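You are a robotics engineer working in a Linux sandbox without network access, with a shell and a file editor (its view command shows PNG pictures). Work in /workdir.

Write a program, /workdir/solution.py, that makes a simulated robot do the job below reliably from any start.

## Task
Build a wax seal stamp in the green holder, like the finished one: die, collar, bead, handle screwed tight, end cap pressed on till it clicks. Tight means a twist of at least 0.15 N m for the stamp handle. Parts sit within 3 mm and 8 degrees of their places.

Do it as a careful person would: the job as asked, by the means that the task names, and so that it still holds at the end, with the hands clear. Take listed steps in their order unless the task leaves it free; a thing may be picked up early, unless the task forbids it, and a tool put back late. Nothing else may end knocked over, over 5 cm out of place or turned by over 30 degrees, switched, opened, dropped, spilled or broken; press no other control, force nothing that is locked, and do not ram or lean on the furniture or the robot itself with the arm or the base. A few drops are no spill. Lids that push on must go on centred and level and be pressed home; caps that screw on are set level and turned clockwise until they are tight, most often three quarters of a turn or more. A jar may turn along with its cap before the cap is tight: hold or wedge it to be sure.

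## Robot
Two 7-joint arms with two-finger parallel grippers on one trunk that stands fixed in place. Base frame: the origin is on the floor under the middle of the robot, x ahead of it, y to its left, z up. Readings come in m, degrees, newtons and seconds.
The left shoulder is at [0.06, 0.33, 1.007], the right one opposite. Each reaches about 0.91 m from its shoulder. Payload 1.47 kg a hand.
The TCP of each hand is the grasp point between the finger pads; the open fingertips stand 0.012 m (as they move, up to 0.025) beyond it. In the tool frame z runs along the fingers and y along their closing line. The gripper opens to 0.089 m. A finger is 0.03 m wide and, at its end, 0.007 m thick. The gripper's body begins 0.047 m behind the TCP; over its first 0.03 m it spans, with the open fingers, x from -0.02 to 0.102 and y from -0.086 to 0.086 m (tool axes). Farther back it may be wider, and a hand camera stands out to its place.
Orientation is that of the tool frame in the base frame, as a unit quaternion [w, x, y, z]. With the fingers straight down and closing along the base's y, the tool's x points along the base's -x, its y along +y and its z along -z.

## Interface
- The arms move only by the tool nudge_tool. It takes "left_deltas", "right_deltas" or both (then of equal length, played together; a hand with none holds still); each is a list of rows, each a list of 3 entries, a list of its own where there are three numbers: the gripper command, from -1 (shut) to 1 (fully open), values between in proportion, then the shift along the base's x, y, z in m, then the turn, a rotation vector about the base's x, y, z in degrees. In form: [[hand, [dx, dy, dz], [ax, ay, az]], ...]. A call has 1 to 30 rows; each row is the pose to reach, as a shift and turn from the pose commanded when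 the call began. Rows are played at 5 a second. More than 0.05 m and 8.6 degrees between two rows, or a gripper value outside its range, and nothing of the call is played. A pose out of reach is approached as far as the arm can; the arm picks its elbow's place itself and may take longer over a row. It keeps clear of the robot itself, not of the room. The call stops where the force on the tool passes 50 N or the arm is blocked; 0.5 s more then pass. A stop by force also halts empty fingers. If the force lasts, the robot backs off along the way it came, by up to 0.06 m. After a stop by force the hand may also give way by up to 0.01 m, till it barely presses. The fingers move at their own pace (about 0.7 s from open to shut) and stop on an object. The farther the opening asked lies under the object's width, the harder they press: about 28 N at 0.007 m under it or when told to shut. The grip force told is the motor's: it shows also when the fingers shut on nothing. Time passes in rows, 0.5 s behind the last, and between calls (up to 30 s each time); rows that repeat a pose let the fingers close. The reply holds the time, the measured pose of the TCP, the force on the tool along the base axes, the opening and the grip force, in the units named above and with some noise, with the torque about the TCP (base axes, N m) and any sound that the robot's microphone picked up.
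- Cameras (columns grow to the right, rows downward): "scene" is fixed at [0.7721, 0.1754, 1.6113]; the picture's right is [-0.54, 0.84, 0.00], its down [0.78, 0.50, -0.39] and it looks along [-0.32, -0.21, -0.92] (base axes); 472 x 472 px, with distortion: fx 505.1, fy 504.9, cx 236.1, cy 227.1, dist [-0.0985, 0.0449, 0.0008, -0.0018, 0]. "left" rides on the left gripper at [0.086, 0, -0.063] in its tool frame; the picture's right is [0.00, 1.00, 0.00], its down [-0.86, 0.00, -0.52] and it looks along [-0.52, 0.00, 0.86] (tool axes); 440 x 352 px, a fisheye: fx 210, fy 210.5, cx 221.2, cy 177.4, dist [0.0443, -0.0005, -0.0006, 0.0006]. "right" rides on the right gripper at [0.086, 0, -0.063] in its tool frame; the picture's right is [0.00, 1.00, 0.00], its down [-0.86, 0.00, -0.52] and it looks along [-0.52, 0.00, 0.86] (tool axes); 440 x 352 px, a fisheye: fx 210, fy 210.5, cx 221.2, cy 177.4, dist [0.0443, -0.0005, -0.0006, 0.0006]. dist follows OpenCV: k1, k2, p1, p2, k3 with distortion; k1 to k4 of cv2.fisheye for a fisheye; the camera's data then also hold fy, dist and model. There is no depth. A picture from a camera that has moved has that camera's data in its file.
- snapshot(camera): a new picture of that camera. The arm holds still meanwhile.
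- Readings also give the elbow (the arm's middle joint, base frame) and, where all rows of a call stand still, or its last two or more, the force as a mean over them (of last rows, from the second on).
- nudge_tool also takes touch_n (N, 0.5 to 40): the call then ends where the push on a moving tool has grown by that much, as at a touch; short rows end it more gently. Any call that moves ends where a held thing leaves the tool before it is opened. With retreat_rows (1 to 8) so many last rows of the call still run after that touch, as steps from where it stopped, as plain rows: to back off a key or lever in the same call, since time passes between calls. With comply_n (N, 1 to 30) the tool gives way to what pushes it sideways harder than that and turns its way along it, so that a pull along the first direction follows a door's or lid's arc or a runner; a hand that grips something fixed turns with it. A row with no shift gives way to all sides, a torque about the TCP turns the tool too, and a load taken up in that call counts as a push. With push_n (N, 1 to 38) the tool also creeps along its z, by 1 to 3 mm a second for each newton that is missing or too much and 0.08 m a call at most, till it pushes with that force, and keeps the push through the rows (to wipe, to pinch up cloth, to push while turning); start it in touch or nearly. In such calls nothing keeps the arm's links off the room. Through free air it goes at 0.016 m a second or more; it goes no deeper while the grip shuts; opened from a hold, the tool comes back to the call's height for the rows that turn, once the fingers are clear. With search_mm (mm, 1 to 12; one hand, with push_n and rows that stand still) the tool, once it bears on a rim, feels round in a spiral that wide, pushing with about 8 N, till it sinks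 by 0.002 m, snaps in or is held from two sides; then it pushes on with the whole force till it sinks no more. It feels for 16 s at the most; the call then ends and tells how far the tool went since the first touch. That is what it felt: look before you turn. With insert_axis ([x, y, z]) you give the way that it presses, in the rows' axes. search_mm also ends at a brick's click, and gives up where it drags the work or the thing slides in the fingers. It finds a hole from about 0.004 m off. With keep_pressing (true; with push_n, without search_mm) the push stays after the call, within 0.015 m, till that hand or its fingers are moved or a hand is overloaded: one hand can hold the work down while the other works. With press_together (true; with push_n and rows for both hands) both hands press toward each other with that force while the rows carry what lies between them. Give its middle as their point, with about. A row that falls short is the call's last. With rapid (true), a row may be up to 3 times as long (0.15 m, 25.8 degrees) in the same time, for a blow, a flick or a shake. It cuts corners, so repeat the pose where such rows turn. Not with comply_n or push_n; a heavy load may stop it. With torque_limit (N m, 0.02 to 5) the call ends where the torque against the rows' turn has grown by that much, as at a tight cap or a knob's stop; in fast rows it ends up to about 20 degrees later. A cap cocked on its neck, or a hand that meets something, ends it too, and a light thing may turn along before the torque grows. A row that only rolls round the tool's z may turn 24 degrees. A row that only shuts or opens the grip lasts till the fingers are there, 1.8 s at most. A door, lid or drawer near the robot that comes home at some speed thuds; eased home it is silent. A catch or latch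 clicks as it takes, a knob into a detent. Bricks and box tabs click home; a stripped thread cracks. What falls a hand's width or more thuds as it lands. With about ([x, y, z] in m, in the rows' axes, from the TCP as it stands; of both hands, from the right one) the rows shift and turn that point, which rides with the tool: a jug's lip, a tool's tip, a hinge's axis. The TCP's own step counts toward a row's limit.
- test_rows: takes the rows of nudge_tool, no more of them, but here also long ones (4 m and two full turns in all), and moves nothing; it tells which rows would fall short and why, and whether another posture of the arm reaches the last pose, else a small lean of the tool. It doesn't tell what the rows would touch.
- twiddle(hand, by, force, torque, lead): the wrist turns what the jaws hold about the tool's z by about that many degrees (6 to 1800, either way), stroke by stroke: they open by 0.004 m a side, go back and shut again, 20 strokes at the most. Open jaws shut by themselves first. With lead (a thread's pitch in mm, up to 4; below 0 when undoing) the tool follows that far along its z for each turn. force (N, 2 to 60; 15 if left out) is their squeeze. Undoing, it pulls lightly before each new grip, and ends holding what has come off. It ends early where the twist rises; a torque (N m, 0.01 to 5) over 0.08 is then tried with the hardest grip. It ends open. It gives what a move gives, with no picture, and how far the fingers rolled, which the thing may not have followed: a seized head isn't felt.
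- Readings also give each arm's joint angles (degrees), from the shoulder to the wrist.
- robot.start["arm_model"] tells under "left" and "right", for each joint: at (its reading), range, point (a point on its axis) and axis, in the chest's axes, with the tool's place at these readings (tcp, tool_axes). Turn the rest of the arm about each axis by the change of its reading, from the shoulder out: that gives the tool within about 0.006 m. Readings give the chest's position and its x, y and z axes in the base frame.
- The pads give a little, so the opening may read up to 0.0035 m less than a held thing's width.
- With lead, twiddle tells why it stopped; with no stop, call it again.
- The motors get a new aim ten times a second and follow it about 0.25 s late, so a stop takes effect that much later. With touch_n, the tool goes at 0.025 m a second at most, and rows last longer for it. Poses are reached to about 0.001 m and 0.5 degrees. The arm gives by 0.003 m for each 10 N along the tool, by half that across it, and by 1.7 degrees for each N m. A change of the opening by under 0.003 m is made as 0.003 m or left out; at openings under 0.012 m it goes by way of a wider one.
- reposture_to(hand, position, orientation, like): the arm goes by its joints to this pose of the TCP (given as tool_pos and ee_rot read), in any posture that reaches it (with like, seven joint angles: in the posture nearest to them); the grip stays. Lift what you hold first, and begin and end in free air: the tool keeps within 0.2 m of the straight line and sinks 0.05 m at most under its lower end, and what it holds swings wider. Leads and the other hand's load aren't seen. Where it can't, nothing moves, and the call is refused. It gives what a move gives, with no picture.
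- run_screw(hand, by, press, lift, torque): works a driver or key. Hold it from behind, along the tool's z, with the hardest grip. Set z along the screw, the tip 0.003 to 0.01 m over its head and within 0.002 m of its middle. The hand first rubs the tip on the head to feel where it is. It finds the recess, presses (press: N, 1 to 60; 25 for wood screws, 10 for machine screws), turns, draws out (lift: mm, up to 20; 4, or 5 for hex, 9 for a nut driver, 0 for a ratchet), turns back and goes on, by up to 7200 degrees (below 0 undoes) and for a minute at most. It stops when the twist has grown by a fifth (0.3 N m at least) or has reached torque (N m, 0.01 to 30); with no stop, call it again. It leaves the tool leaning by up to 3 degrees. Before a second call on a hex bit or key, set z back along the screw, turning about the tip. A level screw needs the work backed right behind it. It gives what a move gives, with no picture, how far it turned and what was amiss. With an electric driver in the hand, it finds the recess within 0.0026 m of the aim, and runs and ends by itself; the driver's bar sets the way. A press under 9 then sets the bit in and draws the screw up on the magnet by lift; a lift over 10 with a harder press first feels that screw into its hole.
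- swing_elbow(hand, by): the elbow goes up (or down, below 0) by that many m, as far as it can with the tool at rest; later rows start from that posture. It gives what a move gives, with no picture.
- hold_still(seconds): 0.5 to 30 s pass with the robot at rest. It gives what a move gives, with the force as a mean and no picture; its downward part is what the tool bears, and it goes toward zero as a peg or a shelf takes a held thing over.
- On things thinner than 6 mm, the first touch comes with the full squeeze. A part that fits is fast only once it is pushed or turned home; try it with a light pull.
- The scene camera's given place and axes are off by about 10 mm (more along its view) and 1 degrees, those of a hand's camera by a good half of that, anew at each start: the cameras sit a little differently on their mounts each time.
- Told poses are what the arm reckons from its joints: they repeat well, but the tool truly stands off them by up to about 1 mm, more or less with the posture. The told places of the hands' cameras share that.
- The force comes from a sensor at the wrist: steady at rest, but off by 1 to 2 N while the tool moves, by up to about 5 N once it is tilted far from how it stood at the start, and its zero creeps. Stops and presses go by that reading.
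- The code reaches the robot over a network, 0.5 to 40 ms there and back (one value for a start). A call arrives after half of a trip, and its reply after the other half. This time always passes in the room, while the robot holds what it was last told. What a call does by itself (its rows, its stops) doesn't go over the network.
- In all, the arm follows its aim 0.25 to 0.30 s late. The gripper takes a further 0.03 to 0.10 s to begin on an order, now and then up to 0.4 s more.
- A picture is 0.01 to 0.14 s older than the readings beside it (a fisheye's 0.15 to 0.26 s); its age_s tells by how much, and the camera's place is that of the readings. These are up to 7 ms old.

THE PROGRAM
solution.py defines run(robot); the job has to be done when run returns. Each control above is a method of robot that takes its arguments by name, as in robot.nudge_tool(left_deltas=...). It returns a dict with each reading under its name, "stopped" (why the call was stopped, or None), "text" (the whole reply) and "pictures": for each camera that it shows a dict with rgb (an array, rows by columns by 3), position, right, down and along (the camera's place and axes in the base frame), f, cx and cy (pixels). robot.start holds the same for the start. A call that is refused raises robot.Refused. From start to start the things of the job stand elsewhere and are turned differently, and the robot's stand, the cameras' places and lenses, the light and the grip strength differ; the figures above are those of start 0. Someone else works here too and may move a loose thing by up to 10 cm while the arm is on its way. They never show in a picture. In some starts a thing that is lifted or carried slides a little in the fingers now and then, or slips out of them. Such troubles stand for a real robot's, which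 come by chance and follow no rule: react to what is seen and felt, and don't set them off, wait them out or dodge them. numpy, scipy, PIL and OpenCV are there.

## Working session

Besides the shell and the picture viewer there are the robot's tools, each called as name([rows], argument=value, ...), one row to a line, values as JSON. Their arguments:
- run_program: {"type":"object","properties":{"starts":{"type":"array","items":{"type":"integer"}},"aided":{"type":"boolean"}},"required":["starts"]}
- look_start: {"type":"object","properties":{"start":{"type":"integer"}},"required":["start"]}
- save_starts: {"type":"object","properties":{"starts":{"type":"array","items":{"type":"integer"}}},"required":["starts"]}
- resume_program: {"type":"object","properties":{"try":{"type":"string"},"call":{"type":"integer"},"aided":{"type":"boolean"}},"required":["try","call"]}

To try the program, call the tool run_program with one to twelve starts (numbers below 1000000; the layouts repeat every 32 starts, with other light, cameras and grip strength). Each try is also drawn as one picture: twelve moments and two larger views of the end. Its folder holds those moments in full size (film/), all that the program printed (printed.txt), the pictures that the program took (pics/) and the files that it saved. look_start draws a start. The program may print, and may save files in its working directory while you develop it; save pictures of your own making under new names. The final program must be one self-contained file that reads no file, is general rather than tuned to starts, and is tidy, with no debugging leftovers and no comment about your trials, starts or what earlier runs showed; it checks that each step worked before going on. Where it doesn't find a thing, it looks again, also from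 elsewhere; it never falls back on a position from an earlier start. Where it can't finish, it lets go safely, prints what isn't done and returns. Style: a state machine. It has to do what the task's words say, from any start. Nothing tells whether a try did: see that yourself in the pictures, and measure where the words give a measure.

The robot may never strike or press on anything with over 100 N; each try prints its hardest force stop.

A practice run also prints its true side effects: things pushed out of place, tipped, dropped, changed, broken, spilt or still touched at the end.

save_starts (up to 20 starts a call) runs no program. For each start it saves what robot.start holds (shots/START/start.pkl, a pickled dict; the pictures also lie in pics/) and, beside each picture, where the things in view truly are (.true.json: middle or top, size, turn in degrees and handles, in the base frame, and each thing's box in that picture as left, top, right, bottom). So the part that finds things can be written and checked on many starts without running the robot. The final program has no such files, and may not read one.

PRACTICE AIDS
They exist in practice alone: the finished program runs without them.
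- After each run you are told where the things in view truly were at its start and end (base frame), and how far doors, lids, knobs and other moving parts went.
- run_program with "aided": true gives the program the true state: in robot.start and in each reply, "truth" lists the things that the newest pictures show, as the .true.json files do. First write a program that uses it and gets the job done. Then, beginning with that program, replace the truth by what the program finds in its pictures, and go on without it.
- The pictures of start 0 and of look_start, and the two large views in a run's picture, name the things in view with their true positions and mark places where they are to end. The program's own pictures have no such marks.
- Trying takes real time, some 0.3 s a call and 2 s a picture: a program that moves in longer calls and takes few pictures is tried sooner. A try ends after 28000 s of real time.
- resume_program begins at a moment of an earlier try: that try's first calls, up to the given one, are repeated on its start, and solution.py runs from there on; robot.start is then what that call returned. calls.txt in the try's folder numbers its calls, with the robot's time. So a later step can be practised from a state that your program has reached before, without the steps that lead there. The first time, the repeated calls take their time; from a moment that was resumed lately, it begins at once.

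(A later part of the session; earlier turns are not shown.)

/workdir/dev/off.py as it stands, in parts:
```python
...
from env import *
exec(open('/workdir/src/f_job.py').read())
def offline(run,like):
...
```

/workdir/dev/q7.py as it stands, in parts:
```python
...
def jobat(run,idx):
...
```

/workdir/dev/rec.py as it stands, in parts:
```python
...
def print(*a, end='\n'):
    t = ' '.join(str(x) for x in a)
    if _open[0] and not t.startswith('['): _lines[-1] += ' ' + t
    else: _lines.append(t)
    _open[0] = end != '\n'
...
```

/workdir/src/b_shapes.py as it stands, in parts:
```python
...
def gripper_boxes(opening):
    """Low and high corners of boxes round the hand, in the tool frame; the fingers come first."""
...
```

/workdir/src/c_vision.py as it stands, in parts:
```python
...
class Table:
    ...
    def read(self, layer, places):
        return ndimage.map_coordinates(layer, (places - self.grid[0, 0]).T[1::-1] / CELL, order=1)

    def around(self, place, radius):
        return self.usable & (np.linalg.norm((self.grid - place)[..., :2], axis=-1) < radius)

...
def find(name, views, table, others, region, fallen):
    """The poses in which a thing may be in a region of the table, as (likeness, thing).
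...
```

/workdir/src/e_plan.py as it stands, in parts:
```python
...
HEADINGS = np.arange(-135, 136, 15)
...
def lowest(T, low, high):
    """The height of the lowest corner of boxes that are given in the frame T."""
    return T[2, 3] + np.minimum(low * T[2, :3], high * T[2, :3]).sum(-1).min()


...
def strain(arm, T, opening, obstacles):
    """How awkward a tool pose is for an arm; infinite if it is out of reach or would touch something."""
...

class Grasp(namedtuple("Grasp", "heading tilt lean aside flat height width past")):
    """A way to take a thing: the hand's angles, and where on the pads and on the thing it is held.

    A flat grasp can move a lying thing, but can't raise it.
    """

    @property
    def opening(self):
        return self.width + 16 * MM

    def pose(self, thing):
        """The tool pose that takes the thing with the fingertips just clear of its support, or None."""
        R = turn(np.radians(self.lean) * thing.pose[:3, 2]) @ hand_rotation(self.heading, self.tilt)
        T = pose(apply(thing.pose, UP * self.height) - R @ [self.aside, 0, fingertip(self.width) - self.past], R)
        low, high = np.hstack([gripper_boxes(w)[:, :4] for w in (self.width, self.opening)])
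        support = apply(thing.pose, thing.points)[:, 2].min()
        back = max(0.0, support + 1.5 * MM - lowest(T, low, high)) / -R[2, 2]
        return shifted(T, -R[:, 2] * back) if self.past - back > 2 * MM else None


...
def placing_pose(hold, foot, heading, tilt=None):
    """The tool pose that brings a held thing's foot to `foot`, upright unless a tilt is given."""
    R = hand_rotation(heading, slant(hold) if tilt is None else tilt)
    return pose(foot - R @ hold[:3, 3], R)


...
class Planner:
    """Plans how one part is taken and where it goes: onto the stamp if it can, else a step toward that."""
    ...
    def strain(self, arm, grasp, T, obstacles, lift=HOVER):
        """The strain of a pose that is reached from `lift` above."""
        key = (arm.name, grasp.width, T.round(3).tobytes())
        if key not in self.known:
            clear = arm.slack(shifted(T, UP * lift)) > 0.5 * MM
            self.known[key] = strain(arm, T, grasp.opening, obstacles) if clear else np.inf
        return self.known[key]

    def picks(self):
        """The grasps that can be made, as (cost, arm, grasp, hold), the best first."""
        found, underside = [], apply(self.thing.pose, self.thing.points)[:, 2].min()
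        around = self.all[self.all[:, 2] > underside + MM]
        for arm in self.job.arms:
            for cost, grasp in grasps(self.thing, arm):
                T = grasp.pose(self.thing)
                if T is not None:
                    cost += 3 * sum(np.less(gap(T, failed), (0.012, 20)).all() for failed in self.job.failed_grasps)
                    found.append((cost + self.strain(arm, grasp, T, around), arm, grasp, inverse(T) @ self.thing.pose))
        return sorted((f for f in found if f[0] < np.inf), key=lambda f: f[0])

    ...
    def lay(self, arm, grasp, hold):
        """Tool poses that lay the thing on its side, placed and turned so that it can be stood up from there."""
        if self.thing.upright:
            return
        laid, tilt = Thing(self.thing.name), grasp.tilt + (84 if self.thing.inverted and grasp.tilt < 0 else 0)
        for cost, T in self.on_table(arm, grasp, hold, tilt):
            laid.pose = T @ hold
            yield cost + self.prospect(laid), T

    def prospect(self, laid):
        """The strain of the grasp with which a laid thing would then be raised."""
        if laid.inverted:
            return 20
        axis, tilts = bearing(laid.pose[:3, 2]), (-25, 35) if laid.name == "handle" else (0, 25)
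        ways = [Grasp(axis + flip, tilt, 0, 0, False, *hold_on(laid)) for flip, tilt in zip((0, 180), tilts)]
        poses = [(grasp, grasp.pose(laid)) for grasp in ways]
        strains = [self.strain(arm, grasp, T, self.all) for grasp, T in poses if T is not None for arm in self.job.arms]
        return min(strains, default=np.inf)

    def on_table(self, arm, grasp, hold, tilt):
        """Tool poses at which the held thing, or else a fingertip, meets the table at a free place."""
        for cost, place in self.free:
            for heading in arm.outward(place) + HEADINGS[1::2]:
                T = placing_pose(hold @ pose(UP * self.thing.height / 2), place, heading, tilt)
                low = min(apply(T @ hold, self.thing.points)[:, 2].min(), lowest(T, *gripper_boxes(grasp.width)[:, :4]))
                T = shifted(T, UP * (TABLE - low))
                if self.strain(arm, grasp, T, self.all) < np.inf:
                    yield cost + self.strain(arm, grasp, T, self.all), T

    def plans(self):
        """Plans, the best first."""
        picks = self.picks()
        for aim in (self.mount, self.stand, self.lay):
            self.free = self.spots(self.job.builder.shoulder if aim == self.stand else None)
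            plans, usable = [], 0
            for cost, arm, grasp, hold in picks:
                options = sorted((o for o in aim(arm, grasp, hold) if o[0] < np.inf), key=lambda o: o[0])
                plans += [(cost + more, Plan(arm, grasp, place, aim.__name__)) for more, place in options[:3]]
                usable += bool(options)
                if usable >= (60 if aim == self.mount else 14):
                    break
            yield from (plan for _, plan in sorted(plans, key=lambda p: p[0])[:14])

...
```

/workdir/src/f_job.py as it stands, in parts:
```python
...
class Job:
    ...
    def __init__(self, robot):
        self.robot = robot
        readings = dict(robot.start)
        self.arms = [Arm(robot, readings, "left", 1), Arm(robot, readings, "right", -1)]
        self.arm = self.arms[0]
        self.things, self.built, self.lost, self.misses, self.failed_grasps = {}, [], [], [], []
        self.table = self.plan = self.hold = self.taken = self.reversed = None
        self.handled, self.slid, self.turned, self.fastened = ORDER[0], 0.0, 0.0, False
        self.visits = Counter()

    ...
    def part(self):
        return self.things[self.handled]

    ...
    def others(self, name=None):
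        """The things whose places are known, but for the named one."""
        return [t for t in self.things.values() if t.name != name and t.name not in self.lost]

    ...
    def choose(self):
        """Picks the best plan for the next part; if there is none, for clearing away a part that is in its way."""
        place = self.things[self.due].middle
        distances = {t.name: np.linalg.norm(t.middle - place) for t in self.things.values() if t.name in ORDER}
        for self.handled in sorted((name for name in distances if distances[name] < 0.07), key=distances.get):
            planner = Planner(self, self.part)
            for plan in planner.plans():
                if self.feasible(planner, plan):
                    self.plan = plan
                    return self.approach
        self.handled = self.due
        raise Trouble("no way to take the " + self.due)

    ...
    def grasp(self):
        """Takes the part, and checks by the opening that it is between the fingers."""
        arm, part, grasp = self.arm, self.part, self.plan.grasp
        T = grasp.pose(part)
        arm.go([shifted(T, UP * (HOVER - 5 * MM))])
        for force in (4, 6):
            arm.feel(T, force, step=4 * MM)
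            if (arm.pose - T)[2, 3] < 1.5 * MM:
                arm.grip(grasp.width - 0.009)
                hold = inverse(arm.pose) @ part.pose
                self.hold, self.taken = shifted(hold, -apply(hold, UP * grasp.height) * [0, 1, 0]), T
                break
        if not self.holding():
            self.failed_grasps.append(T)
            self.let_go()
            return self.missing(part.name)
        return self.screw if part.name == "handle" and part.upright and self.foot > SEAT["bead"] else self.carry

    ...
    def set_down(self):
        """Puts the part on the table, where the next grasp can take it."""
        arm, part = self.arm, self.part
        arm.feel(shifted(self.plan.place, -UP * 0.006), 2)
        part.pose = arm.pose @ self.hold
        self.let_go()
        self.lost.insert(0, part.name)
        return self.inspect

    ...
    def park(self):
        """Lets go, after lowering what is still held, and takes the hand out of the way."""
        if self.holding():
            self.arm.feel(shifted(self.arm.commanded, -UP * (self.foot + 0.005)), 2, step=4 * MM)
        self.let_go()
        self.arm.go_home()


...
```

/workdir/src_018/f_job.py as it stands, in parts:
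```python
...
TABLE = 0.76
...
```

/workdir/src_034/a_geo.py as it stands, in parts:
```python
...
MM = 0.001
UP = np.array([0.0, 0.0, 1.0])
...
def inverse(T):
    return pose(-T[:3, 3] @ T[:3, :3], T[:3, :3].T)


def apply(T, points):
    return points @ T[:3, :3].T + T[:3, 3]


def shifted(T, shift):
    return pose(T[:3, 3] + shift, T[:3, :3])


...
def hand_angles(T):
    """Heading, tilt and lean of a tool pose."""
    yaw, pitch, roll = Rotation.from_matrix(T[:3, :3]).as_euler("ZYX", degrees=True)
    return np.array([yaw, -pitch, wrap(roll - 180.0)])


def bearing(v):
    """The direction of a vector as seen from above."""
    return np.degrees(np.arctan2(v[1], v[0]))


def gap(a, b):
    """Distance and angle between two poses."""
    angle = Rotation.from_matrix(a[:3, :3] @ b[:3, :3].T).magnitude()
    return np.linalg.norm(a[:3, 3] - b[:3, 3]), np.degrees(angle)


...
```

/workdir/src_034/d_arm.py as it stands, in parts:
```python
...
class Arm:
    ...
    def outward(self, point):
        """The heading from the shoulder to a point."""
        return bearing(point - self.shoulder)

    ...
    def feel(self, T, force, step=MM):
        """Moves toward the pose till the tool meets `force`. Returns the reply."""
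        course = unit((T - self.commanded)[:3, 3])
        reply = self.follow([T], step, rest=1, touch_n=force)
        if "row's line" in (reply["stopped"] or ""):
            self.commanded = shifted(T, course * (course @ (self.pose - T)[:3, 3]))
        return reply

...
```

```bash
cd /workdir; python3 - <<'E'
import re
p='src/f_job.py'; s=open(p).read()
s=s.replace("""        arm, part = self.arm, self.part
        arm.feel(shifted(self.plan.place, -UP * 0.006), 2)
        part.pose = arm.pose @ self.hold
""","""        arm, part, place = self.arm, self.part, self.plan.place
        for force in (2, 3, 4):
            if force == 2 or (arm.pose - place)[2, 3] > 3 * MM:
                arm.feel(shifted(place, -UP * 0.006), force)
        part.pose = arm.pose @ self.hold
""")
s=s.replace("""            if force == 2 or (arm.pose - place)[2, 3] > 3 * MM:
""","""            if (arm.pose - place)[2, 3] > 3 * MM:
""").replace("for force in (2, 3, 4):","for force in (2, 4):")
s=s.replace("-UP * (self.foot + 0.005)), 2, step=4 * MM)","-UP * (self.foot + 0.005)), 4, step=4 * MM)")
s=s.replace("""        self.things, self.built, self.lost, self.misses, self.failed_grasps = {}, [], [], [], []
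""","""        self.things, self.built, self.lost = {}, [], []
        self.misses, self.failed_grasps, self.awkward = [], [], []
""")
s=s.replace("""        self.hold, self.taken = shifted""","""        self.hold, self.taken = shifted""")
open(p,'w').write(s)
p='src/e_plan.py'; s=open(p).read()
s=s.replace("""        axis, tilts = bearing(laid.pose[:3, 2]), (-25, 35) if laid.name == "handle" else (0, 25)
""","""        axis, tilts = bearing(laid.pose[:3, 2]), {"die": (-15, 35), "handle": (-25, 35)}.get(laid.name, (0, 25))
""")
open(p,'w').write(s)
E
grep -n "arm.feel\|\.feel(" src/*.py; cat src/c_vision.py
```

```text
src/f_job.py:323:            arm.feel(T, force, step=4 * MM)
src/f_job.py:351:                arm.feel(shifted(place, -UP * 0.006), force)
src/f_job.py:382:        arm.feel(shifted(rest, -UP * 4 * MM), 8, step=1.5 * MM)
src/f_job.py:424:                arm.feel(shifted(arm.commanded, -UP * 5 * MM), 10)
src/f_job.py:435:        arm.feel(shifted(T, -UP * 0.005), 4)
src/f_job.py:474:            self.arm.feel(shifted(self.arm.commanded, -UP * (self.foot + 0.005)), 4, step=4 * MM)

# ---------------------------------------------------------------- vision

def ramp(x, low, high):
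    """Rises from 0 at `low` to 1 at `high`."""
    return np.clip((x - low) / (high - low), 0, 1)


class View:
    """One picture of a hand camera. `mount` is that camera's correction, shared by all its views."""

    def __init__(self, picture, mount, tool, opening):
        u, _, vt = np.linalg.svd(np.array([picture["right"], picture["down"], picture["along"]], float).T)
        self.told = pose(picture["position"], u @ vt)
        self.mount, self.tool, self.opening = mount, tool, opening
        self.focal = np.array([picture["f"], picture["fy"]])
        self.centre = np.array([picture["cx"], picture["cy"]])
        self.lens = np.r_[picture["dist"][3::-1], 1.0]
        self.rgb = np.asarray(picture["rgb"], np.float32)
        self.light, self.colours = self.classify()

    @property
    def camera(self):
        return self.told @ pose(self.mount[:3], turn(self.mount[3:]))

    def project(self, points):
        """The pixels at which points of the base frame show."""
        q = apply(inverse(self.camera), points)
        r = np.hypot(q[..., 0], q[..., 1]) + 1e-12
        angle = np.arctan2(r, q[..., 2])
        return q[..., :2] * (angle * np.polyval(self.lens, angle ** 2) / r)[..., None] * self.focal + self.centre

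    @staticmethod
    def sample(image, uv, how=cv2.INTER_LINEAR):
        grid = uv.reshape(len(uv), -1, 2).astype(np.float32)
        values = cv2.remap(image, grid, None, how, borderMode=cv2.BORDER_REPLICATE)
        return values.reshape(uv.shape[:-1] + image.shape[2:])

    def classify(self):
        """Each pixel's log brightness and how well it fits each material; the commonest grey is taken as white."""
        log = np.log(cv2.GaussianBlur(self.rgb, (0, 0), 0.6) + 8)
        red, light, blue = log[..., 0] - log[..., 1], log[..., 1].copy(), log[..., 2] - log[..., 1]
        grey = (np.hypot(red, blue) < 0.18) & (self.rgb[..., 1] > 45) & (self.rgb[..., 1] < 220)
        if grey.any():
            red, light, blue = (channel - np.median(channel[grey]) for channel in (red, light, blue))
        busy = cv2.morphologyEx(light, cv2.MORPH_GRADIENT, np.ones((3, 3)))
        tint = ndimage.maximum_filter(np.hypot(red, blue), 3)
        green = ramp(-red - blue, 0.06, 0.16) * ramp(-red, 0.02, 0.08) * ramp(-blue, -0.16, -0.1)
        brass = ramp(-blue - 1.75 * red, 0.03, 0.18) * ramp(red, -0.08, -0.02) * ramp(-blue, 0.15, 0.35)
        return light, {
            "green": green, "brass": brass, "beneath": np.maximum(brass, green),
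            "polished": np.max([brass, ramp(-blue, 0.4, 0.6), ramp(self.rgb[..., 1], 220, 240)], 0),
            "blue": ramp(blue - red, 0.2, 0.5) * ramp(blue, 0.08, 0.16),
            "brown": ramp(red, 0.12, 0.25) * ramp(1.4 * red + blue, -0.03, 0.08),
            "steel": ramp(busy, 0.12, 0.5) * ramp(-tint, -0.4, -0.25),
            "table": ramp(-np.hypot(red, blue), -0.16, -0.1) * ramp(light, -0.7, -0.5) * ramp(-light, -0.45, -0.3)}

    def shows(self, points, margin=MM):
        """Which points lie in the picture and are not behind the robot's own fingers."""
        uv = self.project(points)
        size = np.array(self.rgb.shape[1::-1])
        framed = ((uv > 4) & (uv < size - [5, 28])).all(-1) & (np.linalg.norm(uv - self.centre, axis=-1) < 228)
        back = inverse(self.tool)
        eye, ends = apply(back, self.camera[:3, 3]), apply(back, points)
        low, high = gripper_boxes(self.opening)[:, :8]
        for corner_a, corner_b in zip(low - margin, high + margin):
            a, b = (corner_a - eye) / (ends - eye + 1e-12), (corner_b - eye) / (ends - eye + 1e-12)
            framed &= np.minimum(a, b).max(-1).clip(0) > np.maximum(a, b).min(-1).clip(None, 1)
        return framed


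class Outline:
    """The part of a thing's outline that one view can see, with its course in the picture.

    `slope` tells how many pixels outward each point moves as the thing shifts; `telling` marks the points
    at which the thing's own material ends.
    """

    def __init__(self, thing, view, others=()):
        eye = view.camera[:3, 3]
        rows, colours = thing.outline(eye)
        rows, colours = (a[view.shows(rows[:, :3])] for a in (rows, colours))
        ray = unit(eye - rows[:, :3])
        march = rows[:, None, :3] + ray[:, None] * np.arange(MM, 0.09, MM)[:, None]
        clear = ~thing.holds(march, -0.3 * MM).any(1)
        for other in others:
            if other is not thing and np.linalg.norm(other.middle - thing.middle) < 0.12:
                clear &= ~other.holds(march, -0.3 * MM if other.name == "holder" else 0.7 * MM).any(1)
        rows, ray, self.colour = rows[clear], ray[clear], colours[clear]
        self.points, kind = rows[:, :3], rows[:, 9]
        self.uv = view.project(self.points)
        self.jacobian = np.stack([view.project(self.points + d) - self.uv for d in np.eye(3) * 1e-5], -1) / 1e-5
        self.along = unit(np.einsum("nij,nj->ni", self.jacobian, rows[:, 3:6]))
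        self.across = self.along[:, ::-1] * [1, -1]
        self.slope = np.einsum("ni,nij->nj", self.across, self.jacobian)
        sign = np.where((self.slope * rows[:, 6:9]).sum(1) < 0, -1, 1)[:, None]
        self.across, self.slope = self.across * sign, self.slope * sign
        beside = self.points + unit(self.slope) * 1.5 * MM
        behind = beside[:, None] - ray[:, None] * np.arange(0, 0.06, 2 * MM)[:, None]
        self.outer = (kind == RIM) & ~thing.holds(behind).any(1)
        self.telling = self.outer | ((self.colour == "steel") & (kind == BORE))
        self.trust = np.where(self.outer | (kind == BORE), 1.0, 0.4)
        self.view = view

    def border(self, inside, outside):
        """How much each point's material ends between two places of the picture (one row of places per point).

        Steel has no colour of its own: what counts for it is a step in brightness that is sharper than a
        shadow's, or the beginning of the brass or green beneath it.
        """
        values, view = np.zeros(inside.shape[:-1]), self.view
        for colour in set(self.colour):
            mine = self.colour == colour
            inner, outer = inside[mine], outside[mine]
            if colour == "steel":
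                a, b, c, d = (view.sample(view.light, inner * (1 - s) + outer * s) for s in (0, 1, 1.25, 2.25))
                beneath = view.sample(view.colours["beneath"], outer) - view.sample(view.colours["beneath"], inner)
                values[mine] = np.maximum(ramp(np.abs(a - b) - np.abs(c - d), 0.03, 0.18), beneath)
            else:
                values[mine] = view.sample(view.colours[colour], inner) - view.sample(view.colours[colour], outer)
        return values

    def contrast(self, shifts, spread):
        """For each shift of the thing: how well the picture shows a border all along its outline."""
        uv = self.uv[:, None] + np.einsum("nij,kj->nki", self.jacobian, shifts)
        pixels = np.where(self.colour == "steel", 1.0, (np.linalg.norm(self.slope, axis=1) * spread).clip(1.5))
        step = (self.across * pixels[:, None])[:, None]
        return self.border(uv - step, uv + step)[self.telling].mean(0)

    def edges(self, reach):
        """For each point: how many pixels outward the nearest fitting edge lies, and its weight."""
        ticks = np.arange(-reach - 2, reach + 2.01, 0.25)
        line = self.uv[:, None] + self.across[:, None] * ticks[:, None]
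        rgb = np.mean([self.view.sample(self.view.rgb, line + k * self.along[:, None], cv2.INTER_CUBIC)
                       for k in (-1, 0, 1)], 0)
        strength = np.linalg.norm(rgb[:, 10:-6] - rgb[:, 6:-10], axis=-1)
        leaving = self.border(line[:, :-16], line[:, 16:]).clip(0)
        fitting = np.where(self.telling[:, None], leaving + (0.15 if reach < 4 else 0), 1.0 if reach < 4 else 0)
        ticks, point = ticks[8:-8], np.arange(len(line))
        best = (np.sqrt(strength) * fitting * np.exp(-0.5 * (ticks / reach) ** 2)).argmax(1)
        near = (best[:, None] + np.arange(-4, 5)).clip(0, len(ticks) - 1)
        peak = strength[point[:, None], near]
        peak = (peak - 0.6 * peak.max(1, keepdims=True)).clip(0) + 1e-9
        weight = ramp(strength[point, best], 4, 20) * fitting[point, best].clip(0, 1) * self.trust
        return (ticks[near] * peak).sum(1) / peak.sum(1), weight


WORK_X, WORK_Y, CELL = (0.40, 0.92), (-0.6, 0.6), 3 * MM
# For each thing: its telltale colour, the height on its axis where that shows, and the size of the patch, in mm.
TELLTALE = {"holder": ("green", 20, 85), "sample": ("brass", 98, 26), "die": ("brass", 8, 25),
            "collar": ("steel", 9, 16), "bead": ("blue", 8, 25), "handle": ("brown", 41, 32), "cap": ("brass", 8, 25)}
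# The tilts of its axis at which each thing can come to rest.
PITCHES = {"holder": (0,), "sample": (0,), "die": (0, 90, 104), "collar": (0, 90), "bead": (0, 90), "handle": (82, 0),
           "cap": (0, 90)}
ON_TABLE, ANY_WAY = np.diag([0.03, 0.03, 0, 0, 0, 1.0]), np.diag([0.004, 0.004, 0.004, 0.3, 0.3, 0.3])
MOUNT_SPREAD = np.diag([0.006, 0.006, 0.011, 0.012, 0.012, 0.012])


def freedom(shift, yaw=0.0, rise=0.0):
    """The motions that a thing may well have made: sideways, about the vertical, and up or down."""
    return np.diag([shift, shift, rise, 0, 0, np.radians(yaw)])


def fit(motions, views, others=(), reaches=(5, 3, 2, 2), mounts=()):
    """Moves things, and the given camera mounts, till their outlines lie on the pictures' edges.

    `motions` maps each thing to a matrix whose columns are the motions (shift, rotation vector) that
    it may well have made. In each round, edges are sought so many pixels away as `reaches` says.
    """
    things = list(motions)
    total = np.zeros(6 * (len(things) + len(mounts)))
    for k, mount in enumerate(mounts, len(things)):
        total[6 * k:6 * k + 6] = np.linalg.solve(MOUNT_SPREAD, mount)
    for reach in reaches:
        equations = [np.zeros((0, len(total) + 2))]
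        for view in views:
            eye, axes = view.camera[:3, 3], view.camera[:3, :3]
            for i, thing in enumerate(things):
                line = Outline(thing, view, others)
                if not len(line.points):
                    continue
                J = np.zeros((len(line.points), len(total)))
                swing = np.cross(line.points - thing.middle, line.slope)
                J[:, 6 * i:6 * i + 6] = np.c_[line.slope, swing] @ motions[thing]
                swing = np.cross(line.points - eye, line.slope)
                for k, mount in enumerate(mounts, len(things)):
                    if mount is view.mount:
                        J[:, 6 * k:6 * k + 6] = -np.c_[line.slope @ axes, swing @ axes] @ MOUNT_SPREAD
                equations.append(np.c_[J, np.transpose(line.edges(reach))])
        equations = np.vstack(equations)
        J, miss, weight = equations[:, :-2], equations[:, -2], equations[:, -1]
        step = np.zeros(len(total))
        for scale in np.geomspace(reach, max(0.4, reach / 5), 6):
            w = weight / (1 + ((miss - J @ step) / scale) ** 2)
            step = np.linalg.solve(J.T @ (J * w[:, None]) + np.eye(len(step)), J.T @ (w * miss) - total)
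        total += step
        for thing, part in zip(things, step.reshape(-1, 6)):
            motion, middle = motions[thing] @ part, thing.middle
            thing.pose = pose(middle + motion[:3], turn(motion[3:])) @ shifted(thing.pose, -middle)
        for mount, part in zip(mounts, step.reshape(-1, 6)[len(things):]):
            mount += MOUNT_SPREAD @ part


def calibrate(things, views, mounts, reaches):
    """Moves the things and corrects the cameras' mounts, so that all views agree."""
    fit({thing: ON_TABLE for thing in things if thing.name != "sample"}, views, things, reaches, mounts)


def likeness(thing, views, others=(), shifts=np.zeros((1, 3))):
    """From 0 to 1 for each shift: how well the views show the thing there. NaN if none could show it."""
    total, weight = np.zeros(len(shifts)), 0.0
    for view in views:
        line = Outline(thing, view, others)
        if line.telling.sum() >= 8:
            w = line.telling.sum() * np.linalg.norm(line.slope, axis=1).mean()
            total += w * line.contrast(shifts, (5 if thing.name == "holder" else 1.6) * MM)
            weight += w
    return total / weight if weight else total + np.nan


def lattice(step, count):
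    """Level shifts, up to `count` steps each way."""
    ticks = np.arange(-count, count + 1) * step
    return np.array([[x, y, 0] for x in ticks for y in ticks])


def track(thing, view, others):
    """Follows a thing that may rest a few mm from where it was thought to. Returns its likeness there."""
    shifts = lattice(0.7 * MM, 10)
    thing.pose = shifted(thing.pose, shifts[np.nan_to_num(likeness(thing, [view], others, shifts)).argmax()])
    fit({thing: freedom(2 * MM, 0 if thing.lying else 20)}, [view], others, (3, 2, 2))
    return likeness(thing, [view], others)[0]


def resting(thing, place, yaw, pitch):
    """The pose of a thing at rest with its telltale over `place`, whose z is that of the support."""
    R = euler(yaw, pitch)
    x, y, _ = R @ UP * TELLTALE[thing.name][1] * MM
    return pose(place - [x, y, (thing.points @ R[2]).min() if pitch else 0.0], R)


class Table:
    """The table top as a grid of places; for each, the `room` to the edge and the share of `clutter` round it."""

    def __init__(self, views):
        x, y = np.meshgrid(np.arange(*WORK_X, CELL), np.arange(*WORK_Y, CELL))
        self.grid = np.dstack([x, y, np.full_like(x, TABLE)])
        seen = np.array([v.shows(self.grid, 3 * MM) for v in views])
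        bare, green = (sum(v.sample(v.colours[colour], v.project(self.grid)) * s for v, s in zip(views, seen))
                       > 0.55 * seen.sum(0).clip(1) for colour in ("table", "green"))
        top = ndimage.binary_fill_holes(bare | green)
        self.clutter = ndimage.gaussian_filter(1.0 - (bare | green), 0.02 / CELL)
        self.room = self.depth(top)
        self.usable = self.mended(top)
        roomy = self.room[::6, ::6] > 0.035
        self.bare = self.grid[::6, ::6][roomy], self.room[::6, ::6][roomy]

    @staticmethod
    def depth(region):
        return ndimage.distance_transform_edt(np.pad(region, 1))[1:-1, 1:-1] * CELL

    def mended(self, top):
        """The top with the notches filled in that things leave in it where they stand at its border."""
        beyond_edge = np.maximum.accumulate(top, axis=1)
        notches = ndimage.binary_closing(beyond_edge, np.ones((int(0.2 / CELL), 1))) & ~beyond_edge
        top = ndimage.binary_fill_holes(top | notches)
        return self.depth(ndimage.distance_transform_edt(~top) * CELL < 0.05) > 0.05

    def read(self, layer, places):
        return ndimage.map_coordinates(layer, (places - self.grid[0, 0]).T[1::-1] / CELL, order=1)

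    def around(self, place, radius):
        return self.usable & (np.linalg.norm((self.grid - place)[..., :2], axis=-1) < radius)

    def support(self, others):
        """The grid, raised where the holder stands on it."""
        grid = self.grid.copy()
        for holder in (t for t in others if t.name == "holder"):
            for (block, _), margin in zip(holder.solids, (0, 5 * MM)):
                under = np.abs(apply(inverse(holder.pose), grid)[..., :2]).max(-1) < block.half[0] + margin
                grid[under, 2] = TABLE + block.middle[2] + block.half[2]
        return grid


def candidates(name, height, views, table, others, region):
    """The places in a region of the table over which the views agree on a thing's telltale colour, the best first.

    Each place comes with the nearest views that show it.
    """
    colour, _, size = TELLTALE[name]
    grid = table.support(others) + UP * height
    total, weight = np.zeros((2,) + grid.shape[:2])
    for view in views:
        ray = view.camera[:3, 3] - grid
        w = view.shows(grid, 3 * MM) * (unit(ray)[..., 2] / np.linalg.norm(ray, axis=-1) * 0.3) ** 2
        total += w * view.sample(view.colours[colour], view.project(grid))
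        weight += w
    fused = total / (weight + 0.05)
    response = ndimage.gaussian_filter(fused, size / 12) - ndimage.gaussian_filter(fused, size / 4)
    overhang = ndimage.binary_dilation(region, iterations=8) if name == "handle" else region
    peaks = (response == ndimage.maximum_filter(response, 7)) & (response > 0.05) & overhang
    spots = grid[peaks][np.argsort(-(response * (1 - table.clutter))[peaks])]
    for place in [p - UP * height for p in spots if not any(o.holds(p, 3 * MM) for o in others)][:5]:
        showing = [v for v in views if v.shows(place[None] + UP * 0.01, 8 * MM)[0]]
        if len(showing) > 1:
            yield place, sorted(showing, key=lambda v: np.linalg.norm(v.camera[:3, 3] - place))[:5]


def reversed_cap(cap, view):
    """Whether the view shows the smooth underside where the cap's engraved top should be, or the other way round."""
    top = (view.camera[:3, 3] - cap.middle) @ cap.pose[:3, 2] > 0
    angle = np.linspace(0, 2 * np.pi, 48)[:, None]
    ring = np.dstack([np.cos(angle), np.sin(angle), 0 * angle]) * np.arange(7.5, 11.1, 0.5)[:, None] * MM
    points = apply(cap.pose, ring + UP * cap.height * top)
    light = view.sample(view.light, view.project(points))
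    rough = np.median(np.abs(light - ndimage.uniform_filter(light, (5, 8))))
    return (rough > 0.03) != top


def glitter(thing, views):
    """From 0 to 1: whether the thing's middle is as bright and restless as steel, unlike a shadow or a dark corner."""
    core = apply(thing.pose, thing.points) * 0.5 + thing.middle * 0.5
    busy = np.mean([v.sample(v.colours["steel"], v.project(core)).mean() for v in views])
    light = np.mean([np.percentile(v.sample(v.light, v.project(core)), 80) for v in views])
    return ramp(busy, 0.1, 0.3) * ramp(light, -1.0, -0.6)


def covering(collar, views):
    """From 0 to 1: how much of a seated collar's top face shows neither the brass nor the green beneath it."""
    angle = np.linspace(0, 2 * np.pi, 24)
    ring = apply(collar.pose, np.c_[np.cos(angle), np.sin(angle), 0 * angle] * 7.5 * MM + UP * collar.height)
    beneath = [v.sample(v.colours["beneath"], v.project(ring))[v.shows(ring)] for v in views]
    return 1 - np.concatenate(beneath + [[1]]).mean()


def best_fit(thing, starts, shifts, motions, views, others, tries):
    """Tries a thing in many poses and fits the most promising ones to the views: (likeness, thing)."""
    trials, fits, steel = [], [(0.0, -1, np.eye(4))], thing.name == "collar"
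    for k, thing.pose in enumerate(starts):
        scores = np.nan_to_num(likeness(thing, views[:3], others, shifts))
        trials.append((scores.max(), k, shifted(thing.pose, shifts[scores.argmax()])))
    for score, k, thing.pose in sorted(trials)[-tries:]:
        if score > 0.15:
            fit({thing: motions}, views, others, reaches=(1.5, 1.5) if steel else (4, 3, 2))
            if not any(o.holds(apply(thing.pose, thing.points), -3 * MM).any() for o in others):
                score = np.nan_to_num(likeness(thing, views, others)[0])
                fits.append((score * (glitter(thing, views) if steel else 1), k, thing.pose))
    score, _, thing.pose = max(fits)
    return score, thing


def settle(name, pitch, place, views, others):
    """The best match for a thing that rests on level ground near a place: (likeness, thing)."""
    thing, shifts = Thing(name), lattice({"holder": 2.5, "collar": 1.0}.get(name, 1.3) * MM, 6)
    if pitch:
        period = 360 if thing.height > 0.02 else 180
    else:
        period = 90 if thing.square else 1
    starts = [resting(thing, place, yaw, pitch) for yaw in range(0, period, 10)]
    return best_fit(thing, starts, shifts, ON_TABLE, views, others, 3 if name == "collar" else 1)


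def prop(name, place, views, others):
    """The best match for a part that leans on another thing, from the table or from the holder: (likeness, thing)."""
    thing = Thing(name)
    starts = [resting(thing, np.r_[place[:2], TABLE + level], yaw, pitch) for level in (0, 21 * MM)
              for pitch in range(20, 140 if thing.height > 0.02 else 90, 19)
              for yaw in np.arange(0, 360, 15 / np.sin(np.radians(pitch)))]
    starts = [T for T in starts if all(o.holds(apply(T, thing.points)).mean() < 0.25 for o in others)]
    score, _ = best_fit(thing, starts, lattice(1.6 * MM, 5), ANY_WAY, views, others, 4)
    points = apply(thing.pose, thing.points)
    thing.pose = shifted(thing.pose, UP * max(0.0, TABLE - points[:, 2].min()))
    leans = thing.lying and any(o.holds(points, 3 * MM).any() for o in others)
    return leans * (score - 0.1), thing


def find(name, views, table, others, region, fallen):
    """The poses in which a thing may be in a region of the table, as (likeness, thing).

    A part that may have `fallen`, and shows nowhere clearly at rest, is also sought leaning on other things.
    """
    thing, found = Thing(name), []
    for pitch in PITCHES[name]:
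        height = apply(resting(thing, UP * 0, 0, pitch), UP * TELLTALE[name][1] * MM)[2]
        found += [settle(name, pitch, place, close, others)
                  for place, close in candidates(name, height, views, table, others, region)]
    for height in (12 * MM, 34 * MM) if fallen and not any(score > 0.8 for score, _ in found) else ():
        beside = [(place, close) for place, close in candidates(name, height, views, table, others, region)
                  if any(o.holds(place + UP * 0.01, thing.height + 5 * MM) for o in others)]
        found += [prop(name, place, close, others) for place, close in beside[:1]]
    return [(score, match) for score, match in found if score > (0.35 if name == "collar" else 0.22)]
```

```bash
cd /workdir; python3 - <<'E'
p='src/f_job.py'; s=open(p).read()
s=s.replace("self.misses, self.failed_grasps, self.awkward = [], [], []","self.misses, self.failed_grasps, self.former_poses = [], [], []")
s=s.replace("""            planner = Planner(self, self.part)
            for plan in planner.plans():
""","""            planner = Planner(self, self.part)
            self.former_poses.append(self.part.pose)
            for plan in planner.plans():
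""")
open(p,'w').write(s)
p='src/e_plan.py'; s=open(p).read()
s=s.replace("""            yield cost + self.prospect(laid), T
""","""            yield cost + self.prospect(laid) + 5 * repeats(laid.pose, self.job.former_poses, 0.04), T
""")
s=s.replace("""                    cost += 3 * sum(np.less(gap(T, failed), (0.012, 20)).all() for failed in self.job.failed_grasps)
""","""                    cost += 3 * repeats(T, self.job.failed_grasps, 0.012)
""")
s=s.replace('''class Grasp(namedtuple''','''def repeats(T, poses, distance):
    """How many of the poses are much the same as T."""
    return sum(np.less(gap(T, other), (distance, 20)).all() for other in poses)


class Grasp(namedtuple''')
s=s.replace('''        """Tool poses that lay the thing on its side, placed and turned so that it can be stood up from there."""''','''        """Tool poses that lay the thing on its side in a new place, turned so that it can be stood up from there."""''')
open(p,'w').write(s)
E
dev/build.sh final; cd dev; cat > q10.py <<'E'
from q7 import *
def show(run,idx):
    job,V,T=jobat(run,idx); job.lost=[]; name='die'; job.handled=name
    r=find(name,V,job.table,job.others(name),job.table.around(np.array(T[name]['centre']),0.06),True); r.sort(key=lambda f:-f[0])
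    job.things[name]=r[0][1]; job.former_poses.append(job.part.pose)
    for step in range(3):
        t0=time.time(); P=Planner(job,job.part); ps=list(zip(range(3),P.plans()))
        for k,p in ps:
            hold=inverse(p.grasp.pose(job.part))@job.part.pose; W=p.place@hold
            print('  ',step,p.arm.name,p.aim,np.round(p.grasp[:3]),np.round(p.grasp.aside*1e3),np.round(hand_angles(p.place)),np.round(p.place[:3,3],3),'drop %.1f'%((apply(W,job.part.points)[:,2].min()-TABLE)*1e3),'%.1fs'%(time.time()-t0))
        p=ps[0][1]
        if p.aim!='lay': break
        job.part.pose=p.place@inverse(p.grasp.pose(job.part))@job.part.pose; job.former_poses.append(job.part.pose)
for a in sys.argv[1:]:
    run,idx=a.split(':'); print(a); show(run,eval(idx))
E
python3 q10.py 042_start7:84,86,88 042_start7:100,102,104 042_start7:116,118,120 2>&1 | tail -40
```

```text
042_start7:84,86,88
   0 left lay [-14.  10.   0.] -11.0 [53. 10.  0.] [0.74 0.27 0.79] drop 0.0 1.3s
   0 left lay [-14.  10.   0.] -11.0 [-67.  10.   0.] [0.73 0.22 0.79] drop 0.0 1.3s
   0 left lay [-14.  10.   0.] -11.0 [-37.  10.   0.] [0.74 0.23 0.79] drop 0.0 1.3s
   1 left stand [ 53. -15.   0.] 0.0 [-7. 52.  0.] [0.7  0.25 0.79] drop 4.2 2.0s
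   1 left stand [ 53. -15.   0.] 0.0 [-67.  52.   0.] [0.71 0.27 0.79] drop 4.2 2.0s
   1 left stand [ 53. -15.   0.] 0.0 [-37.  52.   0.] [0.7  0.26 0.79] drop 4.2 2.0s
042_start7:100,102,104
   0 left stand [ -7. -15.   0.] 11.0 [-7. 52.  0.] [0.69 0.25 0.79] drop 12.7 0.7s
   0 left stand [ -7. -15.   0.] 11.0 [-67.  52.   0.] [0.71 0.28 0.79] drop 12.7 0.7s
   0 left stand [ -7. -15.   0.] 11.0 [-37.  52.   0.] [0.7  0.27 0.79] drop 12.7 0.7s
042_start7:116,118,120
   0 left lay [-11.   0.   0.] -6.0 [-4. -0.  0.] [0.69 0.28 0.79] drop 0.0 3.3s
   0 left lay [-11.   5.   0.] -8.0 [-4.  5.  0.] [0.69 0.28 0.79] drop 0.0 3.3s
   0 left lay [-11.  -5.   0.] -4.0 [-4. -5.  0.] [0.69 0.28 0.79] drop 0.0 3.3s
   1 left stand [ -4. -15.   0.] 0.0 [-6. 52.  0.] [0.7  0.27 0.79] drop 4.2 1.3s
   1 left stand [ -4. -15.   0.] 0.0 [24. 52.  0.] [0.7  0.25 0.79] drop 4.2 1.3s
   1 left stand [ -4. -15.   0.] 0.0 [-36.  52.   0.] [0.7  0.28 0.79] drop 4.2 1.3s
```

```bash
cd /workdir; python3 - <<'E'
p='src/e_plan.py'; s=open(p).read()
old=s[s.index("    def on_table(self"):s.index("    def plans(self)")]
new='''    def on_table(self, arm, grasp, hold, tilt):
        """Tool poses at which the held thing meets the table at a free place, or else a fingertip does."""
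        for cost, place in self.free:
            for heading in arm.outward(place) + HEADINGS[1::2]:
                T = placing_pose(hold @ pose(UP * self.thing.height / 2), place, heading, tilt)
                underside = apply(T @ hold, self.thing.points)[:, 2].min()
                fall = max(0.0, underside - lowest(T, *gripper_boxes(grasp.width)[:, :4]))
                T = shifted(T, UP * (TABLE + fall - underside))
                if self.strain(arm, grasp, T, self.all) < np.inf:
                    yield cost + self.strain(arm, grasp, T, self.all) + fall / (5 * MM), T

'''
s=s.replace(old,new)
open(p,'w').write(s)
E
dev/build.sh final; cd dev; python3 q10.py 042_start7:84,86,88 042_start7:100,102,104 042_start7:116,118,120 2>&1 | tail -40; cd ..; dev/build.sh "topple" "die collar"; cat dev/build.sh
```

```text
042_start7:84,86,88
   0 left lay [-14.  10.   0.] -11.0 [53. 10.  0.] [0.74 0.27 0.79] drop 0.0 1.2s
   0 left lay [-14.  10.   0.] -11.0 [-67.  10.   0.] [0.73 0.22 0.79] drop 0.0 1.2s
   0 left lay [-14.  10.   0.] -11.0 [-37.  10.   0.] [0.74 0.23 0.79] drop 0.0 1.2s
   1 left stand [ 53. -15.   0.] 0.0 [-7. 52.  0.] [0.7  0.25 0.79] drop 4.2 1.9s
   1 left stand [ 53. -15.   0.] 0.0 [-67.  52.   0.] [0.71 0.27 0.79] drop 4.2 1.9s
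   1 left stand [ 53. -15.   0.] 0.0 [-37.  52.   0.] [0.7  0.26 0.79] drop 4.2 1.9s
042_start7:100,102,104
   0 left stand [ -7. -15.   0.] 11.0 [-7. 52.  0.] [0.69 0.25 0.79] drop 12.7 0.6s
   0 left stand [ -7. -15.   0.] 11.0 [-67.  52.   0.] [0.71 0.28 0.79] drop 12.7 0.6s
   0 left stand [ -7. -15.   0.] 11.0 [-37.  52.   0.] [0.7  0.27 0.79] drop 12.7 0.6s
042_start7:116,118,120
   0 left lay [-11.   0.   0.] -6.0 [-4. -0.  0.] [0.69 0.28 0.79] drop 0.0 3.2s
   0 left lay [-11.   5.   0.] -8.0 [-4.  5.  0.] [0.69 0.28 0.79] drop 0.0 3.2s
   0 left lay [-11.  -5.   0.] -4.0 [-4. -5.  0.] [0.69 0.28 0.79] drop 0.0 3.2s
   1 left stand [ -4. -15.   0.] 0.0 [-6. 52.  0.] [0.7  0.27 0.79] drop 4.2 1.3s
   1 left stand [ -4. -15.   0.] 0.0 [24. 52.  0.] [0.7  0.25 0.79] drop 4.2 1.3s
   1 left stand [ -4. -15.   0.] 0.0 [-36.  52.   0.] [0.7  0.28 0.79] drop 4.2 1.3s
#!/bin/bash
cd /workdir
if [ "$1" = final ]; then cat src/[a-f]_*.py > solution.py; else
(cat src/[a-f]_*.py; python3 - <<'P'
import re
s=open('/workdir/src/f_job.py').read()
print('STATES =',re.findall(r'def (\w+)\(self\):',s[s.index('---- states'):]))
P
cat dev/rec.py
if [ -n "$1" ]; then echo "SAB = '$1'; TOPPLE = '$2'.split()"; cat dev/sab.py; fi) > solution.py; fi
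python3 -c "import ast;ast.parse(open('/workdir/solution.py').read())"
```

run_program(starts=[7,12,13,14,15,16], aided=true)

```text
start 7: the program ran to its end; ended at 613 s after 194 calls; force stops 0; side effects: none; picture: runs/043_start7/film.png
truly, at the start (base frame, m): die holder middle [0.715, 0.124, 0.773], turned -71.0 degrees; square bee die middle [0.619, 0.118, 0.784], turned 156.0 degrees; stamp collar middle [0.544, 0.068, 0.766], turned -30.0 degrees; porcelain bead middle [0.543, 0.015, 0.766], turned -117.0 degrees; stamp handle middle [0.771, 0.003, 0.775], turned 107.0 degrees; brass end cap middle [0.63, 0.234, 0.766], turned -129.0 degrees; finished seal stamp middle [0.69, -0.015, 0.811], turned -100.0 degrees
truly, at the end (base frame, m): die holder middle [0.715, 0.124, 0.773], turned -71.0 degrees; square bee die middle [0.716, 0.124, 0.806], turned 109.0 degrees; stamp collar middle [0.717, 0.123, 0.801], turned 49.0 degrees; porcelain bead middle [0.716, 0.123, 0.813], turned -101.0 degrees; stamp handle middle [0.716, 0.124, 0.849], turned 99.0 degrees; brass end cap middle [0.716, 0.124, 0.878], turned -72.0 degrees
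truly, parts that move: black album cover turns from 0 (shut) to 178 (open) degrees: -0 at the start, -0 to -0 on the way, -0 at the end; top check of the blue pad turns from 0 (shut) to 170 (open) degrees: -0 at the start, -0 to -0 on the way, -0 at the end; top check of the purple pad turns from 0 (shut) to 170 (open) degrees: -0 at the start, -0 to -0 on the way, -0 at the end
The stamp is built.

start 12: the program ran to its end; ended at 643 s after 198 calls; force stops 0; side effects: none; picture: runs/043_start12/film.png
truly, at the start (base frame, m): die holder middle [0.626, -0.1, 0.773], turned 52.0 degrees; square bee die middle [0.73, 0.051, 0.784], turned -131.0 degrees; stamp collar middle [0.658, 0.064, 0.766], turned 29.0 degrees; porcelain bead middle [0.588, 0.217, 0.766], turned 89.0 degrees; stamp handle middle [0.57, 0.124, 0.775], turned 87.0 degrees; brass end cap middle [0.593, -0.002, 0.766], turned -95.0 degrees; finished seal stamp middle [0.64, -0.215, 0.811], turned -100.0 degrees
truly, at the end (base frame, m): die holder middle [0.626, -0.1, 0.773], turned 51.0 degrees; square bee die middle [0.626, -0.1, 0.806], turned -128.0 degrees; stamp collar middle [0.627, -0.101, 0.801], turned 134.0 degrees; porcelain bead middle [0.626, -0.1, 0.813], turned 68.0 degrees; stamp handle middle [0.626, -0.1, 0.849], turned 120.0 degrees; brass end cap middle [0.626, -0.1, 0.878], turned -166.0 degrees; finished seal stamp middle [0.64, -0.215, 0.811], turned -100.0 degrees
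truly, parts that move: red diamond book cover turns from 0 (shut) to 178 (open) degrees: -0 at the start, -0 to -0 on the way, -0 at the end; top check of the blue pad turns from 0 (shut) to 170 (open) degrees: -0 at the start, -0 to -0 on the way, -0 at the end; top check of the purple pad turns from 0 (shut) to 170 (open) degrees: -0 at the start, -0 to -0 on the way, -0 at the end
The stamp is built.

start 13: the program ran to its end; ended at 614 s after 192 calls; force stops 0; side effects: none; picture: runs/043_start13/film.png
truly, at the start (base frame, m): die holder middle [0.687, 0.004, 0.773], turned 149.0 degrees; square bee die middle [0.527, -0.162, 0.784], turned 65.0 degrees; stamp collar middle [0.589, -0.107, 0.766], turned -141.0 degrees; porcelain bead middle [0.713, 0.138, 0.766], turned -131.0 degrees; stamp handle middle [0.571, 0.012, 0.775], turned -87.0 degrees; brass end cap middle [0.536, 0.138, 0.766], turned 149.0 degrees; finished seal stamp middle [0.64, -0.165, 0.811], turned -100.0 degrees
truly, at the end (base frame, m): die holder middle [0.687, 0.004, 0.773], turned 147.0 degrees; square bee die middle [0.687, 0.004, 0.806], turned 57.0 degrees; porcelain bead middle [0.688, 0.003, 0.813], turned -142.0 degrees; stamp handle middle [0.687, 0.004, 0.849], turned -169.0 degrees; brass end cap middle [0.687, 0.004, 0.878], turned 143.0 degrees; finished seal stamp middle [0.64, -0.165, 0.811], turned -100.0 degrees
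truly, parts that move: top check of the blue pad turns from 0 (shut) to 170 (open) degrees: -0 at the start, -0 to -0 on the way, -0 at the end; top check of the purple pad turns from 0 (shut) to 170 (open) degrees: -0 at the start, -0 to -0 on the way, -0 at the end; black album cover turns from 0 (shut) to 178 (open) degrees: -0 at the start, -0 to -0 on the way, -0 at the end
The stamp is built.

start 14: the program ran to its end; ended at 762 s after 246 calls; force stops 0; side effects: none; picture: runs/043_start14/film.png
truly, at the start (base frame, m): die holder middle [0.654, 0.148, 0.773], turned -167.0 degrees; square bee die middle [0.572, -0.257, 0.784], turned 138.0 degrees; stamp collar middle [0.733, -0.091, 0.766], turned -26.0 degrees; porcelain bead middle [0.563, 0.042, 0.766], turned -105.0 degrees; stamp handle middle [0.599, -0.057, 0.775], turned 53.0 degrees; brass end cap middle [0.73, 0.051, 0.766], turned 118.0 degrees
truly, at the end (base frame, m): die holder middle [0.654, 0.148, 0.773], turned -167.0 degrees; square bee die middle [0.654, 0.148, 0.806], turned 14.0 degrees; stamp collar middle [0.655, 0.148, 0.801], turned -39.0 degrees; porcelain bead middle [0.654, 0.148, 0.813], turned -91.0 degrees; stamp handle middle [0.654, 0.148, 0.849], turned 145.0 degrees; brass end cap middle [0.654, 0.148, 0.878], turned 126.0 degrees; finished seal stamp middle [0.69, -0.215, 0.811], turned -100.0 degrees
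truly, parts that move: top check of the blue pad turns from 0 (shut) to 170 (open) degrees: -0 at the start, -0 to -0 on the way, -0 at the end; top check of the purple pad turns from 0 (shut) to 170 (open) degrees: -0 at the start, -0 to -0 on the way, -0 at the end; black album cover turns from 0 (shut) to 178 (open) degrees: -0 at the start, -0 to -0 on the way, -0 at the end
The stamp is built.

start 15: the program ran to its end; ended at 591 s after 183 calls; force stops 0; side effects: none; picture: runs/043_start15/film.png
truly, at the start (base frame, m): die holder middle [0.605, -0.119, 0.773], turned 79.0 degrees; square bee die middle [0.652, 0.161, 0.784], turned 153.0 degrees; stamp collar middle [0.726, 0.139, 0.766], turned 54.0 degrees; porcelain bead middle [0.649, 0.059, 0.766], turned -169.0 degrees; stamp handle middle [0.722, 0.043, 0.775], turned 54.0 degrees; brass end cap middle [0.756, -0.131, 0.766], turned -92.0 degrees; finished seal stamp middle [0.69, -0.115, 0.811], turned -100.0 degrees
truly, at the end (base frame, m): die holder middle [0.605, -0.119, 0.773], turned 78.0 degrees; square bee die middle [0.605, -0.118, 0.806], turned 169.0 degrees; stamp collar middle [0.605, -0.119, 0.801], turned 27.0 degrees; porcelain bead middle [0.605, -0.118, 0.813], turned -167.0 degrees; stamp handle middle [0.605, -0.118, 0.849], turned 100.0 degrees; brass end cap middle [0.605, -0.118, 0.878], turned -72.0 degrees
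truly, parts that move: black album cover turns from 0 (shut) to 178 (open) degrees: -0 at the start, -0 to -0 on the way, -0 at the end; top check of the blue pad turns from 0 (shut) to 170 (open) degrees: -0 at the start, -0 to -0 on the way, -0 at the end; top check of the purple pad turns from 0 (shut) to 170 (open) degrees: -0 at the start, -0 to -0 on the way, -0 at the end
The stamp is built.

start 16: the program ran to its end; ended at 670 s after 211 calls; force stops 0; side effects: none; picture: runs/043_start16/film.png
truly, at the start (base frame, m): die holder middle [0.657, 0.206, 0.773], turned -34.0 degrees; square bee die middle [0.627, -0.091, 0.784], turned -152.0 degrees; stamp collar middle [0.687, -0.15, 0.766], turned 45.0 degrees; porcelain bead middle [0.659, 0.051, 0.766], turned 25.0 degrees; stamp handle middle [0.608, -0.266, 0.775], turned -179.0 degrees; brass end cap middle [0.552, -0.005, 0.766], turned 177.0 degrees; finished seal stamp middle [0.69, -0.215, 0.811], turned -100.0 degrees
truly, at the end (base frame, m): die holder middle [0.657, 0.206, 0.773], turned -34.0 degrees; square bee die middle [0.657, 0.206, 0.806], turned 147.0 degrees; stamp collar middle [0.658, 0.206, 0.801], turned -36.0 degrees; porcelain bead middle [0.658, 0.206, 0.813], turned 38.0 degrees; stamp handle middle [0.657, 0.206, 0.849], turned -174.0 degrees; brass end cap middle [0.657, 0.206, 0.878], turned -161.0 degrees; finished seal stamp middle [0.69, -0.215, 0.811], turned -100.0 degrees
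truly, parts that move: top check of the blue pad turns from 0 (shut) to 170 (open) degrees: -0 at the start, -0 to -0 on the way, -0 at the end; top check of the purple pad turns from 0 (shut) to 170 (open) degrees: -0 at the start, -0 to -0 on the way, -0 at the end; red diamond book cover turns from 0 (shut) to 178 (open) degrees: -0 at the start, -0 to -0 on the way, -0 at the end; black album cover turns from 0 (shut) to 178 (open) degrees: -0 at the start, -0 to -0 on the way, -0 at the end
The stamp is built.
```

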